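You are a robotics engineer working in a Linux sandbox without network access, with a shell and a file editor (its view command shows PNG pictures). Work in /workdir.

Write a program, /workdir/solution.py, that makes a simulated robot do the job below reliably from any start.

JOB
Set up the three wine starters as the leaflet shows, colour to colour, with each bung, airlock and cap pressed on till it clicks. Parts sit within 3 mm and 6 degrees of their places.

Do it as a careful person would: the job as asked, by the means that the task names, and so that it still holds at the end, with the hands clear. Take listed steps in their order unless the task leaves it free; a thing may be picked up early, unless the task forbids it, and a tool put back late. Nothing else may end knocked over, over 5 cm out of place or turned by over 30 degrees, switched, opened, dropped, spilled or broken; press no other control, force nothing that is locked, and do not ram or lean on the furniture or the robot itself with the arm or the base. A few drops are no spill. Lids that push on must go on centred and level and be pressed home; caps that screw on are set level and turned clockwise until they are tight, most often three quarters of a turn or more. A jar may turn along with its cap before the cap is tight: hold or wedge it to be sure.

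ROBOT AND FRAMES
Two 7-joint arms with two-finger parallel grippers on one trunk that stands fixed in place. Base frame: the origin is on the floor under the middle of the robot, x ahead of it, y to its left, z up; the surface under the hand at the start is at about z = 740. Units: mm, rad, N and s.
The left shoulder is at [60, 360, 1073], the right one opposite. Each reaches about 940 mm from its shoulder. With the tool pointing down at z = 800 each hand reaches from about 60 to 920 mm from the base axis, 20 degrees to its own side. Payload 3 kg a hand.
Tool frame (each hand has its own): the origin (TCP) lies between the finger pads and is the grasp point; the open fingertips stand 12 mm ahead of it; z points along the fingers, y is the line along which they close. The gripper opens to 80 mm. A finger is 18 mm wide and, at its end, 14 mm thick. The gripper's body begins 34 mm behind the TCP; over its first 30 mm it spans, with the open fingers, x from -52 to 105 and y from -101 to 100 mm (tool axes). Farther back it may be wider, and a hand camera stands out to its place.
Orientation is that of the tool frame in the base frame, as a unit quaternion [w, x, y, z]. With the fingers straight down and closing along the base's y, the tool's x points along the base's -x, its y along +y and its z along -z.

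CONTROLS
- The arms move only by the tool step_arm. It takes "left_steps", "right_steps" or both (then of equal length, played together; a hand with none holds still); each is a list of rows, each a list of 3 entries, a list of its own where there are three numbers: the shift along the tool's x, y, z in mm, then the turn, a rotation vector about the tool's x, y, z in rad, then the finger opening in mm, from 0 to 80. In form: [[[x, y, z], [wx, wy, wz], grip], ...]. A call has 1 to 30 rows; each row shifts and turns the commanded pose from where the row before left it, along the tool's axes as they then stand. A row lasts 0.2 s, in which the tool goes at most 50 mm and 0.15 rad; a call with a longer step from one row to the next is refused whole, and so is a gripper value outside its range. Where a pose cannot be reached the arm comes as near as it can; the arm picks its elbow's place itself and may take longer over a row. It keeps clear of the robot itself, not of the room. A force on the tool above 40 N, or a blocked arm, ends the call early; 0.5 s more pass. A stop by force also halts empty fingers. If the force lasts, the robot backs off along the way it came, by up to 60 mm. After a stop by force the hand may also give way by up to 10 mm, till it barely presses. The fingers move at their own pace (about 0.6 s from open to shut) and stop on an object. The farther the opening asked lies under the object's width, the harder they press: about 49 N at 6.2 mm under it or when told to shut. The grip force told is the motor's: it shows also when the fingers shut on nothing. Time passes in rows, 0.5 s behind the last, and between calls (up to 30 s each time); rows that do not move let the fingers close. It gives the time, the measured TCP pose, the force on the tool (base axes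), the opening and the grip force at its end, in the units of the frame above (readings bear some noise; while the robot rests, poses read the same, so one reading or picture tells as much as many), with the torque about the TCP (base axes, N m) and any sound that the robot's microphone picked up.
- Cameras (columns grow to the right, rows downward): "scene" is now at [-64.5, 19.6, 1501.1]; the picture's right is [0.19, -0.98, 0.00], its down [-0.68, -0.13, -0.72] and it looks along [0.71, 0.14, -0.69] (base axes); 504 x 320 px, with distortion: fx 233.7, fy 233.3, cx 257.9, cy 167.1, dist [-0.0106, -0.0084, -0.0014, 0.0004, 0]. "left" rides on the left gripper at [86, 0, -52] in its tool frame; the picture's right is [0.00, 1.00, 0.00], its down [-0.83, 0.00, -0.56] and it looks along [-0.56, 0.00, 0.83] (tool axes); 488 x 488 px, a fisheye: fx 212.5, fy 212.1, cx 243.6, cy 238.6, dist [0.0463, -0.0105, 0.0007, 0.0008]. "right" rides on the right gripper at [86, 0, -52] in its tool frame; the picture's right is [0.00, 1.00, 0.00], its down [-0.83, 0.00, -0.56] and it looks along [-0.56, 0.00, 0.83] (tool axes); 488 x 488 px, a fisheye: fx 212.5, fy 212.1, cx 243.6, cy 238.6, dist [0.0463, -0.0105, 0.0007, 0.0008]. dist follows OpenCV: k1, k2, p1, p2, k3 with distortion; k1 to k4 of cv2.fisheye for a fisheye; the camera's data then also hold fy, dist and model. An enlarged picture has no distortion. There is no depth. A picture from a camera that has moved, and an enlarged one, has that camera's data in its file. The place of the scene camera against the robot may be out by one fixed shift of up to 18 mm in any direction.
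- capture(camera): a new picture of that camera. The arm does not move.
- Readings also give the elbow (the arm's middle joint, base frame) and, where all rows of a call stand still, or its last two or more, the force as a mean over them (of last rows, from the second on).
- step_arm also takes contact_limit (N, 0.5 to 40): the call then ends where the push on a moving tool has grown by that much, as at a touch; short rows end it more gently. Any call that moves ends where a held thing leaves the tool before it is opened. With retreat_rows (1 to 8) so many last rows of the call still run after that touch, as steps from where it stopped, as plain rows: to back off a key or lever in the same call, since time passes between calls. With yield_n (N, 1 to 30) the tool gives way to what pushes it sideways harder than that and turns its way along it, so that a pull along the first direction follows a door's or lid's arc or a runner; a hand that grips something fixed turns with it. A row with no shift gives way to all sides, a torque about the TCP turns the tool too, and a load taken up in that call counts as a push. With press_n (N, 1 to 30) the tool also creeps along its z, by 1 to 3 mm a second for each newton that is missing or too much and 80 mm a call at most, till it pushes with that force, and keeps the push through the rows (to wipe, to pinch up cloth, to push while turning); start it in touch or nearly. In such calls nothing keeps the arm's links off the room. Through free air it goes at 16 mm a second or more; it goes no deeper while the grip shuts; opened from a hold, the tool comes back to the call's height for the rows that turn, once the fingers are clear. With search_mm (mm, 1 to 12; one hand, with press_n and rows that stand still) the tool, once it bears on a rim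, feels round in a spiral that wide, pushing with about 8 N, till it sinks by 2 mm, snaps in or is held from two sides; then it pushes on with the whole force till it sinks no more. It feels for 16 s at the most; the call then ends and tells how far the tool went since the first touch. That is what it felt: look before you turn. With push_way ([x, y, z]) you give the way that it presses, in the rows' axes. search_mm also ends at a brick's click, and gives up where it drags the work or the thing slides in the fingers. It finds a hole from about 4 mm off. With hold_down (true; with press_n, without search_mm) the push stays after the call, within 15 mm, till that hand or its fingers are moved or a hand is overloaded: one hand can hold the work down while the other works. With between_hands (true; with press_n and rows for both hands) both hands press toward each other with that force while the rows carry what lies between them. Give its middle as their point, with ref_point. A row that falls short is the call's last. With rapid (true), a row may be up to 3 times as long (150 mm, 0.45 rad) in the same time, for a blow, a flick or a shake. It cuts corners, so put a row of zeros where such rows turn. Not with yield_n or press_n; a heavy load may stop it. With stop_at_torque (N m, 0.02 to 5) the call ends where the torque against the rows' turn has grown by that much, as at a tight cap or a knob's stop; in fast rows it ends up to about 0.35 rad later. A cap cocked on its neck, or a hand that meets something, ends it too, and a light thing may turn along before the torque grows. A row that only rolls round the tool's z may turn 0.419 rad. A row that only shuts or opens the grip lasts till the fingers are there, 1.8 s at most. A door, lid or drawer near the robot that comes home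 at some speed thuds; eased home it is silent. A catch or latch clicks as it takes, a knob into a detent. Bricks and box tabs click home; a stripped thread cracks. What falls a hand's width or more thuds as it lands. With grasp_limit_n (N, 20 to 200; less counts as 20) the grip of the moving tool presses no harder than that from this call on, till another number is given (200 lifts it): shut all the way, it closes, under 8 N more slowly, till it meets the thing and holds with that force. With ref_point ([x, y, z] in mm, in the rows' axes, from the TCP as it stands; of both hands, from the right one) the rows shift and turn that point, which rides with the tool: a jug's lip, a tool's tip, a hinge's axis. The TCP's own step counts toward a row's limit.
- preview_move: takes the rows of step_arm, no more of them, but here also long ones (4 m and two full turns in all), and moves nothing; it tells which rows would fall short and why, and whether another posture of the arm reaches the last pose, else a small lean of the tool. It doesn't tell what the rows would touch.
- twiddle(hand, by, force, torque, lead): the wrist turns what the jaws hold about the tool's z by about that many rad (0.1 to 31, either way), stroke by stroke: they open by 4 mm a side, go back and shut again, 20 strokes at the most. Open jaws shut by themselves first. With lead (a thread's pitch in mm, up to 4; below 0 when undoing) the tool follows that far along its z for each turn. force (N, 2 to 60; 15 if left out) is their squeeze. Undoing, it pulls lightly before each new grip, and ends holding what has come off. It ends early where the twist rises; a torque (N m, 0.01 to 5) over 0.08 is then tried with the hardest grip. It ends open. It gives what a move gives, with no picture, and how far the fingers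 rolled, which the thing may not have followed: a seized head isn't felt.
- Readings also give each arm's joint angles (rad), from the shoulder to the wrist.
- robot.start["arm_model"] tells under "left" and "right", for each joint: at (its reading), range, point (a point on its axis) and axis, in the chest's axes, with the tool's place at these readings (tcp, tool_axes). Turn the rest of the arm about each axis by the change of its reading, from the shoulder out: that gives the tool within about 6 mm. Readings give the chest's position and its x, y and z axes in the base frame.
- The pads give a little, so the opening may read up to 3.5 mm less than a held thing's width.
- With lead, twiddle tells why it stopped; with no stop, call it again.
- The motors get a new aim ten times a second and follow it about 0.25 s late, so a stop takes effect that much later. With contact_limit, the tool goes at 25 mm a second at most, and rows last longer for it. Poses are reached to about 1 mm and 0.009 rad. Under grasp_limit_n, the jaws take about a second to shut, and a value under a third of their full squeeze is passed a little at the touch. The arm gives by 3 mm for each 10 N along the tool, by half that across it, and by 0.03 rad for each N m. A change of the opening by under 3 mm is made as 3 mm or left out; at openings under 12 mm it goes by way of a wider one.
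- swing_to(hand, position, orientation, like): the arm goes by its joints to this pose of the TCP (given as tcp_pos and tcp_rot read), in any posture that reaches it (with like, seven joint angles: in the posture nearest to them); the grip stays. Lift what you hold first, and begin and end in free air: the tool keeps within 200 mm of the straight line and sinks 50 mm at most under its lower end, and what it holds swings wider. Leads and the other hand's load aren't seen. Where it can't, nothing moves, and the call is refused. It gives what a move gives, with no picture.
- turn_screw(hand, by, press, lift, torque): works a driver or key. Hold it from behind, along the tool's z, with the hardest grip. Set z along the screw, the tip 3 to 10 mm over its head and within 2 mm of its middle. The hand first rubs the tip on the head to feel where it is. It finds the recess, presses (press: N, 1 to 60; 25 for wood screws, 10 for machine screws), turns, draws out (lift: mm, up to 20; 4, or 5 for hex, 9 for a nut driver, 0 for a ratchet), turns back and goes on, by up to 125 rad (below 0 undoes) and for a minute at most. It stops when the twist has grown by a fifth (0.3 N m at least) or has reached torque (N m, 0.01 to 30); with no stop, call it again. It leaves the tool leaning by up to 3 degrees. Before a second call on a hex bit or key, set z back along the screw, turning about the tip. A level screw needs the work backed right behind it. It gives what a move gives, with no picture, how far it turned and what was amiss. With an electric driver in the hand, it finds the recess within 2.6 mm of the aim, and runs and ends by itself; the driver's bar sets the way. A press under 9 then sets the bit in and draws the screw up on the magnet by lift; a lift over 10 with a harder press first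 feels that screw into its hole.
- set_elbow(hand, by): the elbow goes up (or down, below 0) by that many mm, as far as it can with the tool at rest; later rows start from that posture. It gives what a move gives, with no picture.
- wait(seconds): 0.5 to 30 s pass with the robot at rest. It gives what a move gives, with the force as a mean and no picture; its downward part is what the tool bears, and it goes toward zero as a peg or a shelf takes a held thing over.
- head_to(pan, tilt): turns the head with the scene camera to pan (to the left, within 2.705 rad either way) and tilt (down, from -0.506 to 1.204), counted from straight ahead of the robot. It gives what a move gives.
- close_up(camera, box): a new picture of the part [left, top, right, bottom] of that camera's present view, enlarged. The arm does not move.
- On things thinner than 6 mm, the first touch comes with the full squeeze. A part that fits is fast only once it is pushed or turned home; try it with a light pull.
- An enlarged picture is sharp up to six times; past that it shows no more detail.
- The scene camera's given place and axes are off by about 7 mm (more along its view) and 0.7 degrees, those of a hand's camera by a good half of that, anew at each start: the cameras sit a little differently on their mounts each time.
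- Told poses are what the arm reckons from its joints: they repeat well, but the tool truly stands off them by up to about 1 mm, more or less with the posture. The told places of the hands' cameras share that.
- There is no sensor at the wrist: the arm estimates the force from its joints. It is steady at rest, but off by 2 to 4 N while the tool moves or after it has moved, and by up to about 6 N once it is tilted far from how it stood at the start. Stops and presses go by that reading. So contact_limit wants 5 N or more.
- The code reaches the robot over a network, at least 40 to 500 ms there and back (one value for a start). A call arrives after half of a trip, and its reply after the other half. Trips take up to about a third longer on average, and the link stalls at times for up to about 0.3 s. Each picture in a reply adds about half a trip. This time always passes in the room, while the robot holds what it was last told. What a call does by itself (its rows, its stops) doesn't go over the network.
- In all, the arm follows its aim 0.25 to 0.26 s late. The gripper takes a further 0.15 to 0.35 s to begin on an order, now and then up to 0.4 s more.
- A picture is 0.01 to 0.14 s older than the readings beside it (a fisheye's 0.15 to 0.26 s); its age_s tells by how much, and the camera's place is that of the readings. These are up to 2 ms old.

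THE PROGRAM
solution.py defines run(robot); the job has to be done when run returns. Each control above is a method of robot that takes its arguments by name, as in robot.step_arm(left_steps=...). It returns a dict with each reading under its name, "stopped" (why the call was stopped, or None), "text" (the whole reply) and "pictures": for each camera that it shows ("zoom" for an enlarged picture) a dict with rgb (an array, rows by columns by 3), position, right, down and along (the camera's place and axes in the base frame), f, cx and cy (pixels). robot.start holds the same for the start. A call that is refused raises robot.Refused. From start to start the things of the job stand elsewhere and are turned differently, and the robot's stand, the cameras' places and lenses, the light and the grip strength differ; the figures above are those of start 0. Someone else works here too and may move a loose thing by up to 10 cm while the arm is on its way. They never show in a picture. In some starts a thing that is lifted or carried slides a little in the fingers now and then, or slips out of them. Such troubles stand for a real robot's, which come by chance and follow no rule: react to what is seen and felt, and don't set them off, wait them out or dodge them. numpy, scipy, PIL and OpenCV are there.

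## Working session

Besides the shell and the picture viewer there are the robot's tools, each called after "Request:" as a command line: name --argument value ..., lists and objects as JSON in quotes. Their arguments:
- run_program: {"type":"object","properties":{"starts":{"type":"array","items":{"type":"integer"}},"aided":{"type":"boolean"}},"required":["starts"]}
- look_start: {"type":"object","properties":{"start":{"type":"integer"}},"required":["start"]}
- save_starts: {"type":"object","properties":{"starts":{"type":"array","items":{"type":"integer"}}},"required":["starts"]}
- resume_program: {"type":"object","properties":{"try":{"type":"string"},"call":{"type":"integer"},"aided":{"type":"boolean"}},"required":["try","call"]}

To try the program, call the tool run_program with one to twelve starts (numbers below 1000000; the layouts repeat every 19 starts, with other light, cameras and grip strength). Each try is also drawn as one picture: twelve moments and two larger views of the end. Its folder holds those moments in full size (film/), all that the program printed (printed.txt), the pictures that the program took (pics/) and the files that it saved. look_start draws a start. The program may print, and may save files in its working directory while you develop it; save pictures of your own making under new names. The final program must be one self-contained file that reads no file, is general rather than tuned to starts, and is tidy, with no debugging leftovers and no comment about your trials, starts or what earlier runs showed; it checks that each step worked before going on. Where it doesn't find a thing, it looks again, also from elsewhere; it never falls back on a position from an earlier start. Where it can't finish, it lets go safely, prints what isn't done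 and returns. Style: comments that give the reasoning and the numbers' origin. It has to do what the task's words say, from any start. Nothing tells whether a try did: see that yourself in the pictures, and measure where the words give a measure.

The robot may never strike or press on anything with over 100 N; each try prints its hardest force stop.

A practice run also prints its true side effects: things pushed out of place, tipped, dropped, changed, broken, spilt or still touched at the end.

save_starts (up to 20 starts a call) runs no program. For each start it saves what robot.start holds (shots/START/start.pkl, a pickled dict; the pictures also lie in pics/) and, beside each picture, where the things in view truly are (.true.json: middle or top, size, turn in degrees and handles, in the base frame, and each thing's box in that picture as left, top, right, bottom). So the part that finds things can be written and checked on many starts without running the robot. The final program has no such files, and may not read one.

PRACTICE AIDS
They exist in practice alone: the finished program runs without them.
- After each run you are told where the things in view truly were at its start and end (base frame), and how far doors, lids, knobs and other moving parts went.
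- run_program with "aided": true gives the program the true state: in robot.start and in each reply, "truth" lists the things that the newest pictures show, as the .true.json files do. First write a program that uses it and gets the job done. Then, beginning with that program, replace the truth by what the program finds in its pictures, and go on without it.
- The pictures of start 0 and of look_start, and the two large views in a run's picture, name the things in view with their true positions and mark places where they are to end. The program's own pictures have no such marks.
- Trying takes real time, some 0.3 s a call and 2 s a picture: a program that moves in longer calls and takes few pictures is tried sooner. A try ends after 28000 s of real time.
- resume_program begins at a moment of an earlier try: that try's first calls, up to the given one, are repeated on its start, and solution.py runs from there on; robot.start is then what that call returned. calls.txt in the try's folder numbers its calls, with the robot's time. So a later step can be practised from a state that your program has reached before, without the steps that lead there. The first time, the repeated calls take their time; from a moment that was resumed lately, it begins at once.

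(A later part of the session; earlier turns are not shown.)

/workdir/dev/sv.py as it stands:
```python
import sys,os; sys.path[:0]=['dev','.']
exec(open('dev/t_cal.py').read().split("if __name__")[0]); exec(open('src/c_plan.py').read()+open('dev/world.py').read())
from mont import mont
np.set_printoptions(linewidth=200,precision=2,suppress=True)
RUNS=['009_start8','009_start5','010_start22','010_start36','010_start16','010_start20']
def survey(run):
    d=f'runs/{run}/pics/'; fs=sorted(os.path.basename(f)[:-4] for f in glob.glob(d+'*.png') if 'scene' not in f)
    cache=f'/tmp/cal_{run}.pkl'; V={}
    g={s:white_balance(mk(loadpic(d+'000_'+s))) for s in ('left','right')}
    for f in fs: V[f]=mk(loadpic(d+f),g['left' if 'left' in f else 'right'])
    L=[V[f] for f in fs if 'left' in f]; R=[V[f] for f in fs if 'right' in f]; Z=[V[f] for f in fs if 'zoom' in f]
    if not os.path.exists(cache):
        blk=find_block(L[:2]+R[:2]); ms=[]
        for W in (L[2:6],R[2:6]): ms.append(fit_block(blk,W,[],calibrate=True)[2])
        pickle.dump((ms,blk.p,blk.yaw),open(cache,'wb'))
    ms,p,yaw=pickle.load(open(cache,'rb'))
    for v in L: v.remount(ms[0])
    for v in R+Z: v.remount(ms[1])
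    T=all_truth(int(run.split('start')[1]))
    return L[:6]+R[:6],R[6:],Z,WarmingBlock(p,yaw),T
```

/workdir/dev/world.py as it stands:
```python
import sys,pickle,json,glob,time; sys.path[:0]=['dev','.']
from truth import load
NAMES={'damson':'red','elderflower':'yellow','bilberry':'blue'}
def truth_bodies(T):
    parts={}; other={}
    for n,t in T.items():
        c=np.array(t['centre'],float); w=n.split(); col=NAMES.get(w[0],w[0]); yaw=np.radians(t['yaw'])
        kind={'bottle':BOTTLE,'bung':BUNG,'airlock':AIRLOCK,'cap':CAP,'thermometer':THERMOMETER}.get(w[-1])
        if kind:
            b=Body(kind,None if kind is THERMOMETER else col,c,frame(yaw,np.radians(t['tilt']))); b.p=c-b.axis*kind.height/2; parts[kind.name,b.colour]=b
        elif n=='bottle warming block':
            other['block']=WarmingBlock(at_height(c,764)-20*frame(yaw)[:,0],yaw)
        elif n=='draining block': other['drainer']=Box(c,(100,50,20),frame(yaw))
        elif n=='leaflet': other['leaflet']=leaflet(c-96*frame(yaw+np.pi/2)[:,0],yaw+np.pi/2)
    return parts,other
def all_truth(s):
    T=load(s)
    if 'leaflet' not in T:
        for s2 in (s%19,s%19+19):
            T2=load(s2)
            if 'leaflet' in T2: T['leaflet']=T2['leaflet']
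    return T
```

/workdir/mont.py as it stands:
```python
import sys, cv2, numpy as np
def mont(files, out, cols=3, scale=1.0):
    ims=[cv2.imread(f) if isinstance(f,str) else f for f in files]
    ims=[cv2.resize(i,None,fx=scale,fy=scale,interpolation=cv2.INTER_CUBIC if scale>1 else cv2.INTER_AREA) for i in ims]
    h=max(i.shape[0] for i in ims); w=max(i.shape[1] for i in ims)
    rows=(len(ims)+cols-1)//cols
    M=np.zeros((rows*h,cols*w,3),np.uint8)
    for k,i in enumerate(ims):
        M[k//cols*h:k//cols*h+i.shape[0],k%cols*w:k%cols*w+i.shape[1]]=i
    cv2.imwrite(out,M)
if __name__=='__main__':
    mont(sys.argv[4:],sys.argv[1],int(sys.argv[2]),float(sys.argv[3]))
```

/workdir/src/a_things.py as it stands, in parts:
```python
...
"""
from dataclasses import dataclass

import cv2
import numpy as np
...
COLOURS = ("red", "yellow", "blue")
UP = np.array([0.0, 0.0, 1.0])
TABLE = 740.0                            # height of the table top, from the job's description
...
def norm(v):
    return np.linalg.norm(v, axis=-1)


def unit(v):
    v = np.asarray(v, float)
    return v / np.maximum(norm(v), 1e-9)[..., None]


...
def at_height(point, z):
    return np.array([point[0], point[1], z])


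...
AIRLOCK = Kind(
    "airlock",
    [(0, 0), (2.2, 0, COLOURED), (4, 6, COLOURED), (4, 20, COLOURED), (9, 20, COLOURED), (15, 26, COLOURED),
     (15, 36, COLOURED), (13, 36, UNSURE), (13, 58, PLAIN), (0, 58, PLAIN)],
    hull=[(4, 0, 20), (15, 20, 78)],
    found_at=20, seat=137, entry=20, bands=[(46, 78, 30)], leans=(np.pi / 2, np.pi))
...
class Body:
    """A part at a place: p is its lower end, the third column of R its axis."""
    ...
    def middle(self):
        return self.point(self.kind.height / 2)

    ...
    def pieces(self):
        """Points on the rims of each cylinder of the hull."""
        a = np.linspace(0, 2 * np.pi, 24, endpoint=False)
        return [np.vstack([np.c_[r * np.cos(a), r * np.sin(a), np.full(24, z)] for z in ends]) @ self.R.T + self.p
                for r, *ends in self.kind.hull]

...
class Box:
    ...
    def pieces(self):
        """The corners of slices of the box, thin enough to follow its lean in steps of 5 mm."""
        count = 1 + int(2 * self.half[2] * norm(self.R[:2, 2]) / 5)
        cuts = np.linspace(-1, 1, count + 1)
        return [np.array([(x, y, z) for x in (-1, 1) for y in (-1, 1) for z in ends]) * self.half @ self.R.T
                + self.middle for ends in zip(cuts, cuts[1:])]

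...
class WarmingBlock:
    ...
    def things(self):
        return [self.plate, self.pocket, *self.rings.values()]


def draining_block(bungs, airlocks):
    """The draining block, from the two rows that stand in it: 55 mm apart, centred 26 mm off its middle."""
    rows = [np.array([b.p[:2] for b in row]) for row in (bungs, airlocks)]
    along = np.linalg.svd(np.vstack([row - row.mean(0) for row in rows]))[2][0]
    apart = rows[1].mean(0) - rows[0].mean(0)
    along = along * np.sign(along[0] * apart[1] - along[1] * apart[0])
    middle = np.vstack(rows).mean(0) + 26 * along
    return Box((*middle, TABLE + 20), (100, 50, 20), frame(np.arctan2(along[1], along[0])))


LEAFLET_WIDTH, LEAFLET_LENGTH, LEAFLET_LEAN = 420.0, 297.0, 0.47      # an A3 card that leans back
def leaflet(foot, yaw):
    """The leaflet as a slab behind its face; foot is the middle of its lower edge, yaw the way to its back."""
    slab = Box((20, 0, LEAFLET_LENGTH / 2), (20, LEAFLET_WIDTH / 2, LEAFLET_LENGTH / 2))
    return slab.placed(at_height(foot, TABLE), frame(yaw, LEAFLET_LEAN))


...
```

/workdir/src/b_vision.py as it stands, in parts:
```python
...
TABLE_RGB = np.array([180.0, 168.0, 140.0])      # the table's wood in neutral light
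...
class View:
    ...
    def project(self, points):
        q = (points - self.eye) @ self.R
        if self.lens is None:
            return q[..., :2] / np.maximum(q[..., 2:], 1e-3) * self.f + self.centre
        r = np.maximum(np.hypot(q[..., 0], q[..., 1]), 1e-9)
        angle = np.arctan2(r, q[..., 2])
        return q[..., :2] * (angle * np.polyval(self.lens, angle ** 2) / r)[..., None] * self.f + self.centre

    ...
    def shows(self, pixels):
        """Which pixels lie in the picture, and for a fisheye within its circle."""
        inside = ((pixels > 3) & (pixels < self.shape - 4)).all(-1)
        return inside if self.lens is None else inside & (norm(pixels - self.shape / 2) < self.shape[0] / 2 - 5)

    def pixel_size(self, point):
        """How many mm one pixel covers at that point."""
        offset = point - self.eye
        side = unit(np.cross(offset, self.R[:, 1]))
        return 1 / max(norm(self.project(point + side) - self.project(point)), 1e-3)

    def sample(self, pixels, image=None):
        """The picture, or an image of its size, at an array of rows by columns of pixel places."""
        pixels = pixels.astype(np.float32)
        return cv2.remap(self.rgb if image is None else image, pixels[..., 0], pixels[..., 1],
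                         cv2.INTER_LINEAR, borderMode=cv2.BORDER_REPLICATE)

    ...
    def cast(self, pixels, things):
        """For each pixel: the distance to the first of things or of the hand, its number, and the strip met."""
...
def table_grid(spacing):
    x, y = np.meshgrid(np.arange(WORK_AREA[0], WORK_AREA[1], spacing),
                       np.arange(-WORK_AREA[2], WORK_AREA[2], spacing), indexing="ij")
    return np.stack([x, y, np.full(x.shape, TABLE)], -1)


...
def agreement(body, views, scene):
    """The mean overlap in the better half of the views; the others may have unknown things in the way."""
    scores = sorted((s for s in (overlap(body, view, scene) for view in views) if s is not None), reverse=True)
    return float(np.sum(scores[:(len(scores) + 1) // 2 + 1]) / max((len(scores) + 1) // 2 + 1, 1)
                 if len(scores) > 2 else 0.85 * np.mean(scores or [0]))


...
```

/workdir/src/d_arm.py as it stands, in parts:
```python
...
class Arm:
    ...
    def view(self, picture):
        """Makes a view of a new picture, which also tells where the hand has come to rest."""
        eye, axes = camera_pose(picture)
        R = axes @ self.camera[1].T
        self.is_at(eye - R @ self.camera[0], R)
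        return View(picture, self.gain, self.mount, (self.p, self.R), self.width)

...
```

View /tmp/a.png

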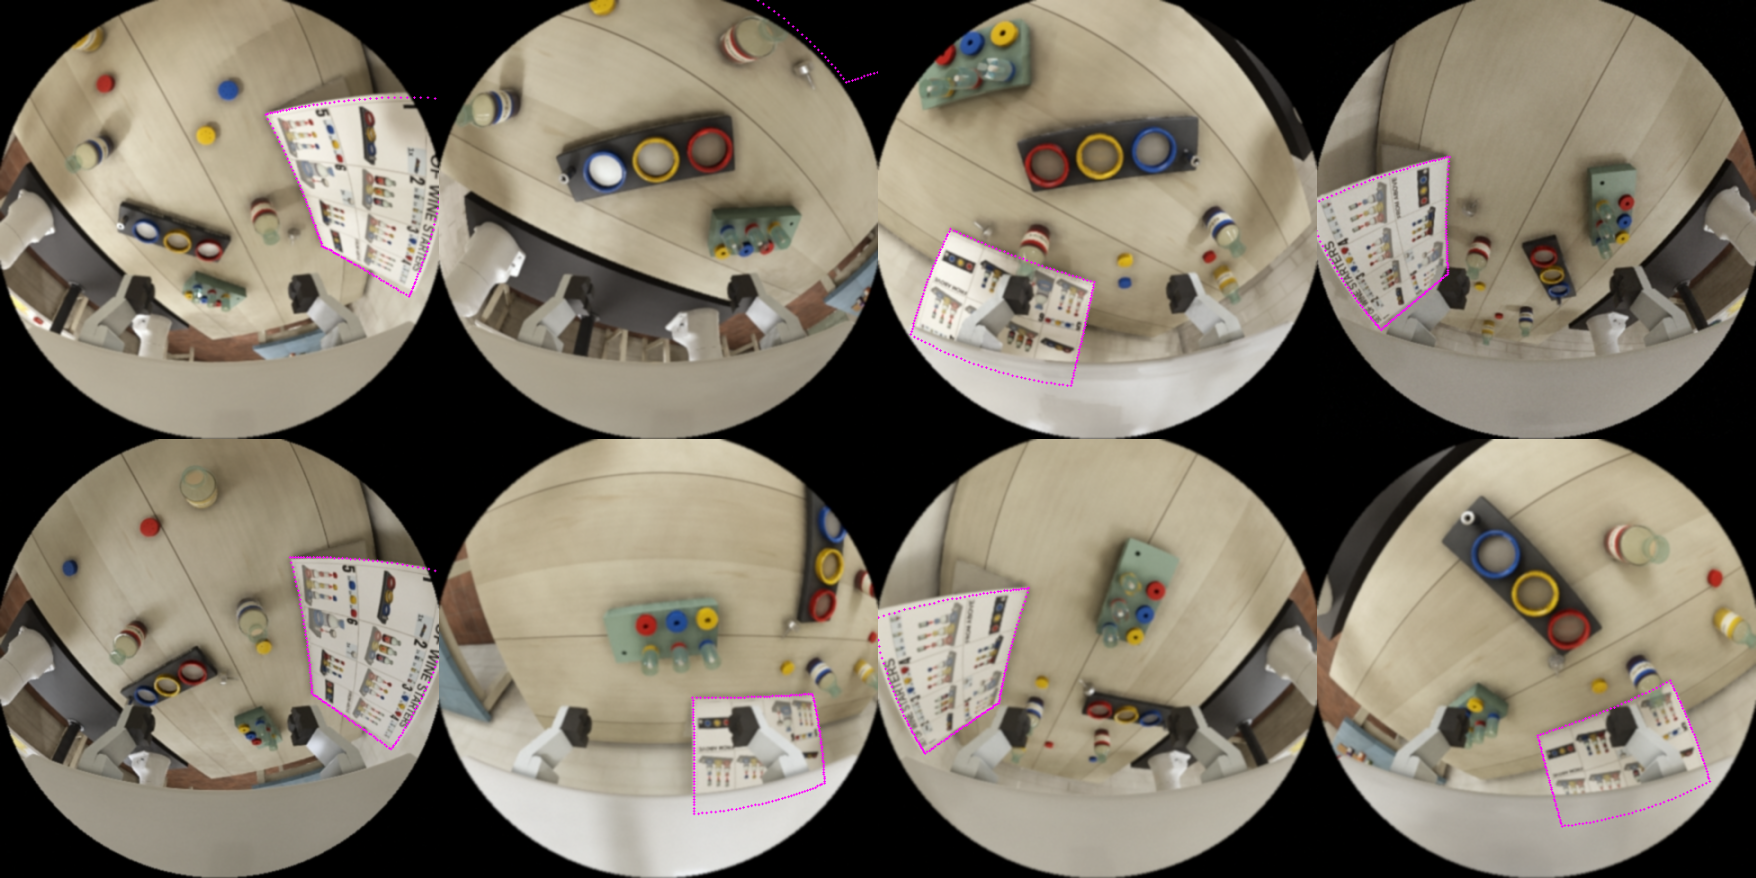

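View /tmp/b.png

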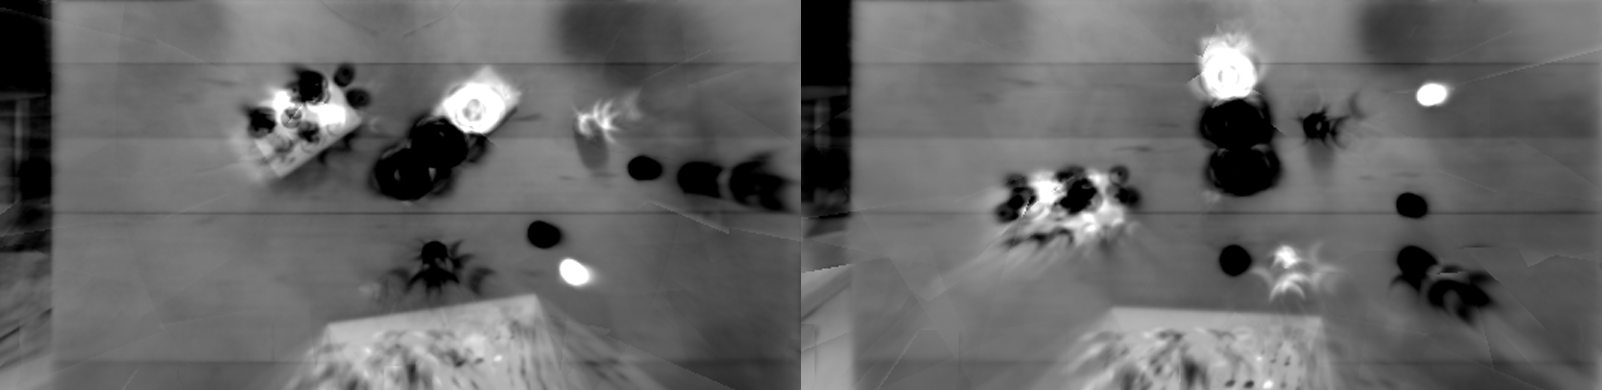

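```bash
cd /workdir; cat > dev/t_m.py <<'E'
exec(open('dev/sv.py').read())
ims=[];zs=[]
for run in RUNS:
    V,N,Z,blk,T=survey(run); c=np.array(T['dial thermometer']['centre'],float)
    for v in V+N:
        px=v.project(c); h=int(50/v.pixel_size(c))
        g=px+np.stack(np.meshgrid(*[np.linspace(-h,h,120)]*2),-1)
        ims.append(np.uint8(np.clip(v.sample(g),0,255))[:,:,::-1]*v.shows(g)[...,None].astype(np.uint8))
    if '010' in run: zs+=[np.uint8(np.clip(v.rgb,0,255))[:,:,::-1] for v in Z]
mont(ims,'/tmp/a.png',14); mont(zs,'/tmp/b.png',4,.7)
E
python3 dev/t_m.py
```

```text
(no output)
```

View /tmp/a.png

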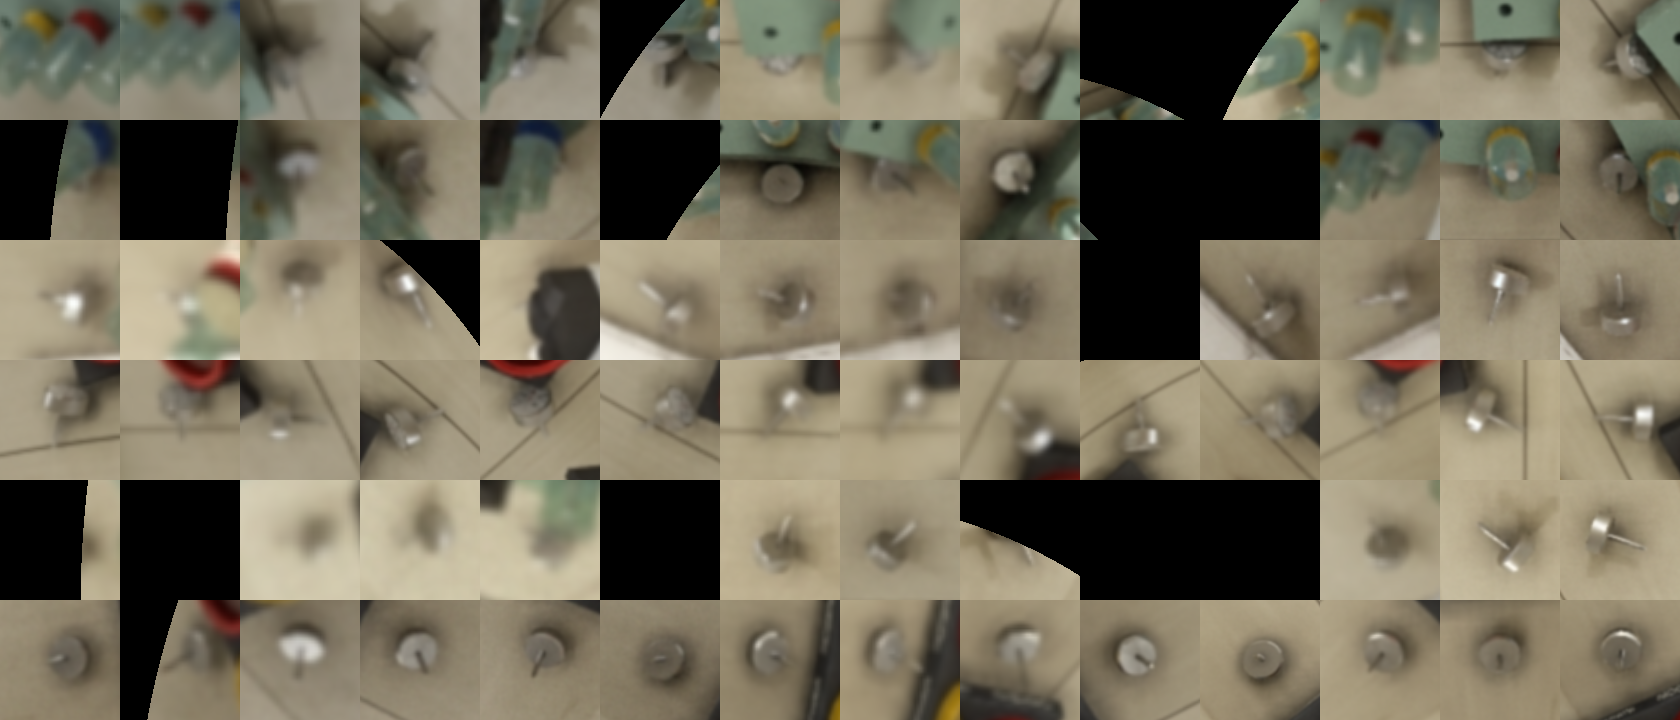

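View /tmp/b.png

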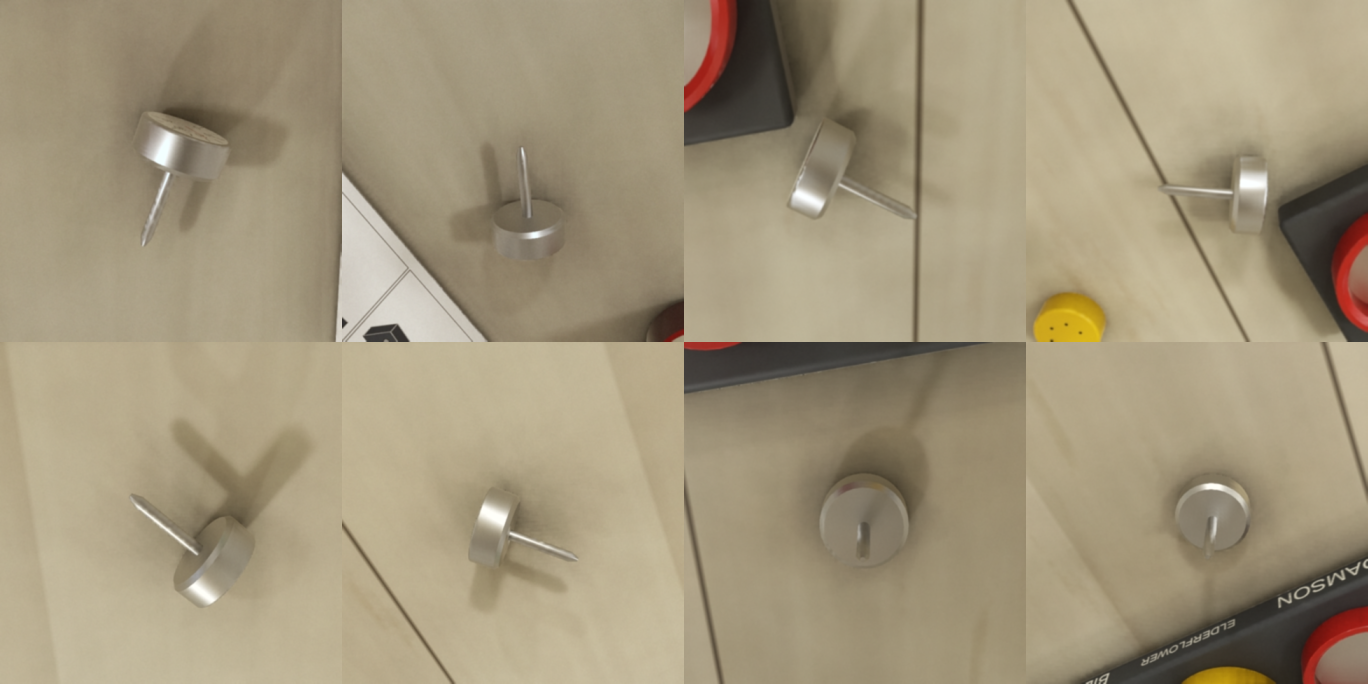

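```bash
cd /workdir; cat >> src/b_vision.py <<'E'
def find_airlocks(bungs, views, scene):
    """The airlocks. Their collars hardly show from afar, but each stands beside a bung, all on one side of the row."""
    along = unit(max((a.p - b.p for a in bungs for b in bungs), key=norm))
    rows = []
    for side in (-1, 1):
        holes = [at_height(bung.p + side * ROWS_APART * np.cross(UP, along), TABLE + AIRLOCK.found_at) for bung in bungs]
        scores = {(c, n): agreement(Body(AIRLOCK, c, holes[n]), views, scene) for c in COLOURS for n in range(3)}
        for order in permutations(range(3)):
            rows.append((sum(scores[pair] for pair in zip(COLOURS, order)),
                         [Body(AIRLOCK, c, holes[n]) for c, n in zip(COLOURS, order)]))
    score, airlocks = max(rows, key=lambda row: row[0])
    return airlocks if score > 0.3 else None


# ----------------------------------------------------------------------------- finding paper and steel

def from_above(view, grid, scene):
    """At points of a grid: log brightness, how much greyer than wood it is there, and whether the sight is free."""
    free = np.ones(view.rgb.shape[:2], np.uint8)
    for thing in (*scene, *view.hand):
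        for piece in thing.pieces():
            if thing is view.hand[0] or ((piece - view.eye) @ view.R[:, 2] > 0).any():
                hull = cv2.convexHull(np.int32(view.project(piece) + 0.5))
                cv2.fillConvexPoly(free, hull, 0)
                cv2.polylines(free, [hull], True, 0, 4)
    pixels = view.project(grid)
    logs = np.log((view.sample(pixels) + 5) / np.float32(TABLE_RGB + 5))
    return logs.mean(-1), logs[..., 2] - logs[..., :2].mean(-1), view.shows(pixels) & (view.sample(pixels, free) > 0)


E
python3 - <<'E'
s=open('/workdir/src/a_things.py').read()
s=s.replace("from dataclasses import dataclass\n","from dataclasses import dataclass\nfrom itertools import permutations\n")
s=s.replace('''def draining_block(bungs, airlocks):
    """The draining block, from the two rows that stand in it: 55 mm apart, centred 26 mm off its middle."""''','''ROWS_APART = 55.0      # the draining block's row of bungs from its row of airlocks


def draining_block(bungs, airlocks):
    """The draining block, from the two rows that stand in it, which are centred 26 mm off its middle."""''')
open('/workdir/src/a_things.py','w').write(s)
E
cat > dev/t_s.py <<'E'
exec(open('dev/sv.py').read())
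def blur(a,s): return cv2.GaussianBlur(np.float32(a),(0,0),s)
ims=[]
for run in RUNS:
    V,_,_,blk,T=survey(run); parts,o=truth_bodies(T); th=parts.pop(('thermometer',None))
    A=find_airlocks([parts['bung',c] for c in COLOURS],V,blk.things()+[parts['bung',c] for c in COLOURS]); print([round(norm(a.p-parts['airlock',a.colour].p),1) for a in A])
    scene=blk.things()+list(parts.values())+[o['drainer']]+([o['leaflet']] if 'leaflet' in o else [])
    g=table_grid(3)+[0,0,16]; F=[];W=[]
    for v in V:
        L,G,ok=from_above(v,g,scene)
        ok&=v.cast(v.project(g).reshape(-1,2),[])[1].reshape(ok.shape)<0
        def mean(a,s): return blur(a*ok,s)/(blur(ok,s)+1e-3)
        grey=mean(G,3)-mean(G,12); rough=mean(np.abs(mean(L,.8)-mean(L,4)),3)
        wood=np.abs(mean(G,12))<0.08
        w=(blur(ok,3)>.5)*wood*(300/norm(g-v.eye))**3
        F.append((grey,rough)); W.append(w)
    F=np.array(F); W=np.array(W)
    M=(np.clip(F,-.06,.06)*W[:,None]).sum(0)/(W.sum(0)+.3)
    c=((np.array(T['dial thermometer']['centre'][:2])-g[0,0,:2])/3)[::-1].astype(int)
    for m in (M[0],M[1]):
        im=cv2.cvtColor(np.uint8(np.clip(m*5000+30,0,255)),cv2.COLOR_GRAY2BGR); cv2.circle(im,tuple(c.tolist()),16,(0,0,255)); ims.append(im)
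mont(ims,'/tmp/a.png',4,.85)
E
time python3 dev/t_s.py
```

```text
[np.float64(1.1), np.float64(1.1), np.float64(1.1)]
[np.float64(1.5), np.float64(0.7), np.float64(1.4)]
[np.float64(1.4), np.float64(1.4), np.float64(1.4)]
[np.float64(0.5), np.float64(1.5), np.float64(0.7)]
[np.float64(1.8), np.float64(1.8), np.float64(1.1)]
[np.float64(0.9), np.float64(1.3), np.float64(1.3)]
real	0m10.492s
user	0m15.652s
sys	0m0.263s
```

View /tmp/a.png

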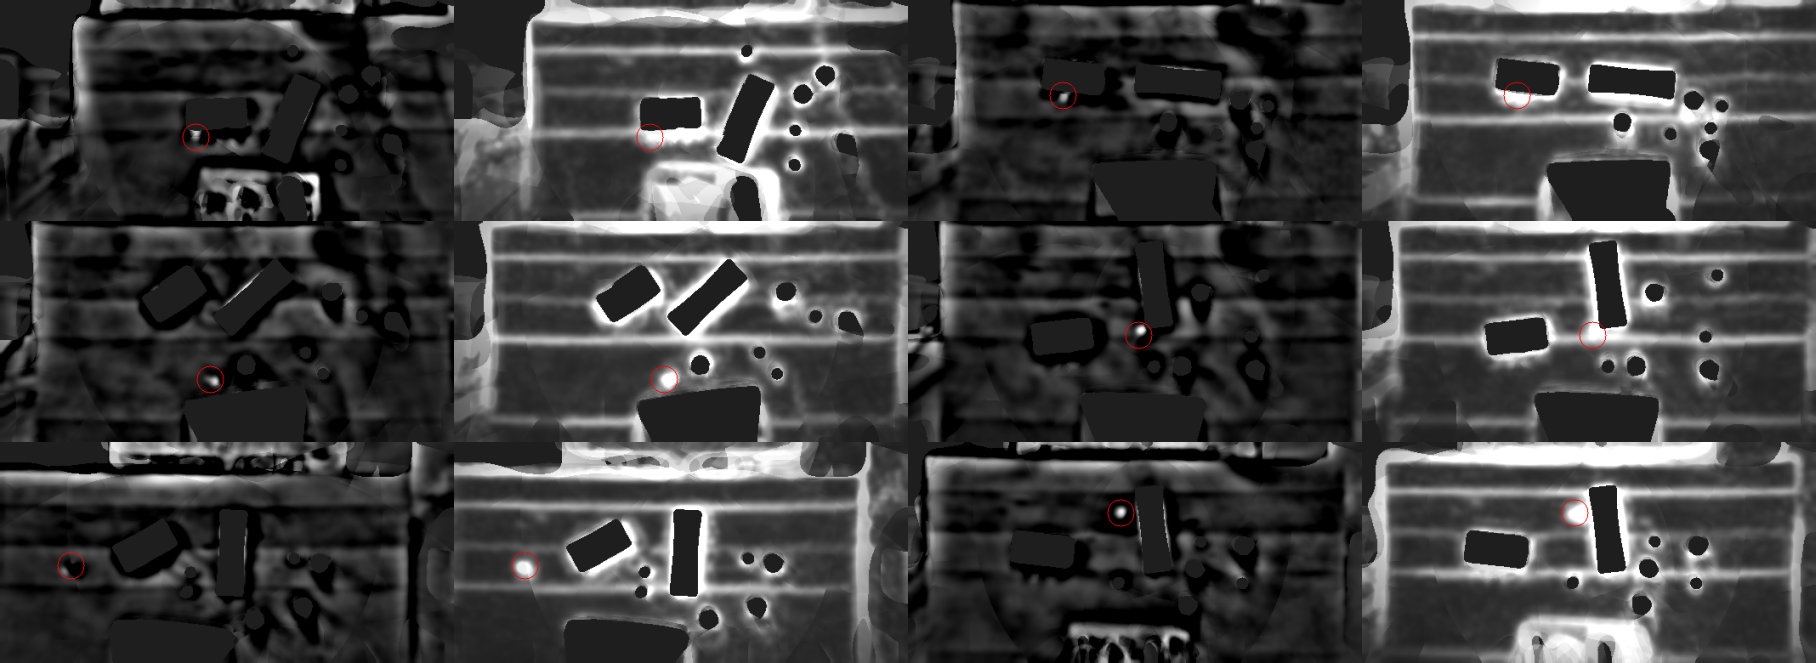

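```bash
cd /workdir; python3 - <<'E'
s=open('src/b_vision.py').read()
a=s.index('def from_above(')
s=s[:a]+'''def from_above(view, grid, scene):
    """At the points of a grid: log brightness, how much greyer than wood it is, and where the sight is free."""
    free = np.ones(view.rgb.shape[:2], np.uint8)
    for piece in (piece for thing in scene for piece in thing.pieces()):
        if ((piece - view.eye) @ view.R[:, 2] > 0).all():
            hull = cv2.convexHull(np.int32(view.project(piece) + 0.5))
            cv2.fillConvexPoly(free, hull, 0)
            cv2.polylines(free, [hull], True, 0, 4)
    pixels = view.project(grid)
    hand = (view.cast(pixels.reshape(-1, 2), [])[1] >= 0).reshape(grid.shape[:2])
    clear = view.shows(pixels) & (view.sample(pixels, free) > 0) & (cv2.dilate(np.uint8(hand), np.ones((7, 7))) == 0)
    logs = np.log((view.sample(pixels) + 5) / np.float32(TABLE_RGB + 5))
    return logs.mean(-1), logs[..., 2] - logs[..., :2].mean(-1), clear


def blur(image, sigma):
    return cv2.GaussianBlur(np.float32(image), (0, 0), sigma)


def find_leaflet(views, scene):
    """The leaflet, from its lower edge: a line as long as it is wide, with wood in front and paper behind. Or None."""
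    spacing, total, weight = 3, 0, 0.1
    grid = table_grid(spacing)
    for view in views:
        _, grey, clear = from_above(view, grid, scene)
        near = clear * (300 / norm(grid - view.eye)) ** 2
        total, weight = total + near * np.clip(grey, -0.1, 0.2), weight + near
    grey, best = np.float32(total / weight), (0.0, None)
    back, aside = np.meshgrid(np.arange(-75, 76) * spacing, np.arange(-110, 111) * spacing, indexing="ij")
    for yaw in np.radians(np.arange(-30, 31, 1.5)):
        u, v = back * np.cos(yaw) + aside * np.sin(yaw), np.abs(aside * np.cos(yaw) - back * np.sin(yaw))
        # The edge has to end where the leaflet does, unlike the table's own far edge.
        kernel = np.sign(u) * (np.abs(u) < 12) * np.where(v < LEAFLET_WIDTH / 2, 1, -1 * (v < LEAFLET_WIDTH / 2 + 90))
        score = cv2.filter2D(grey, -1, np.float32(kernel), borderType=cv2.BORDER_REPLICATE)
        score = score / (12 * LEAFLET_WIDTH / spacing ** 2)
        if score.max() > best[0]:
            best = score.max(), leaflet(grid.reshape(-1, 3)[score.argmax()], yaw)
    return best


def steel_spots(views, scene):
    """Where the thermometer's dial may be, likeliest first: small patches that are greyer than the wood round them
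    and have edges in all directions, which the table's joints and the shadows of larger things have not."""
    grid = table_grid(3) + 16 * UP
    total, weight = 0, 0.3
    for view in views:
        light, grey, clear = from_above(view, grid, scene)
        clear = np.float32(clear)

        def mean(image, sigma):
            return blur(image * clear, sigma) / (blur(clear, sigma) + 1e-3)

        dx, dy = np.gradient(mean(light, 0.8))
        xx, xy, yy = mean(dx * dx, 3), mean(dx * dy, 3), mean(dy * dy, 3)
        corner = np.sqrt(np.maximum((xx + yy) / 2 - np.hypot((xx - yy) / 2, xy), 0))
        near = (blur(clear, 3) > 0.5) * (np.abs(mean(grey, 12)) < 0.08) * (300 / norm(grid - view.eye)) ** 3
        total = total + near * np.array([np.clip(mean(grey, 3) - mean(grey, 12), -0.05, 0.05), np.minimum(corner, 0.05)])
        weight = weight + near
    return total / weight


'''
open('src/b_vision.py','w').write(s)
E
cat > dev/t_s.py <<'E'
exec(open('dev/sv.py').read())
ims=[]
for run in RUNS:
    V,_,_,blk,T=survey(run); parts,o=truth_bodies(T); th=parts.pop(('thermometer',None))
    scene=blk.things()+list(parts.values())+[o['drainer']]
    t=time.time(); s,L=find_leaflet(V,scene); print(run,round(s,3),L.middle,np.degrees(np.arctan2(L.R[1,0],L.R[0,0])).round(1),(o['leaflet'].middle,np.degrees(np.arctan2(o['leaflet'].R[1,0],o['leaflet'].R[0,0])).round()) if 'leaflet' in o else '',round(time.time()-t,1))
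    M=steel_spots(V,scene+[L]); g=table_grid(3)
    c=((np.array(T['dial thermometer']['centre'][:2])-g[0,0,:2])/3)[::-1].astype(int)
    for m in (M[1],M[1]+M[0]-.01):
        im=cv2.cvtColor(np.uint8(np.clip(m*5000+30,0,255)),cv2.COLOR_GRAY2BGR); cv2.circle(im,tuple(c.tolist()),16,(0,0,255)); ims.append(im)
mont(ims,'/tmp/a.png',4,.85)
E
time python3 dev/t_s.py
```

```text
009_start8 0.081 [333.06  52.77 863.34] -1.5  0.9
009_start5 0.076 [864.06  72.23 863.34] 1.5 (array([863.09,  71.81, 863.34]), np.float64(1.0)) 0.8
010_start22 0.103 [902.04  68.31 863.34] 9.0 (array([900.19,  73.48, 863.34]), np.float64(8.0)) 0.8
010_start36 0.087 [905.97  23.55 863.34] -3.0 (array([907.1 ,  26.57, 863.34]), np.float64(-3.0)) 0.8
010_start16 0.085 [ 384.06 -118.23  863.34] -1.5 (array([ 939.13, -199.05,  863.34]), np.float64(-5.0)) 0.8
010_start20 0.071 [ 333.06 -541.23  863.34] -1.5  0.9
real	0m11.321s
user	0m20.198s
sys	0m0.239s
```

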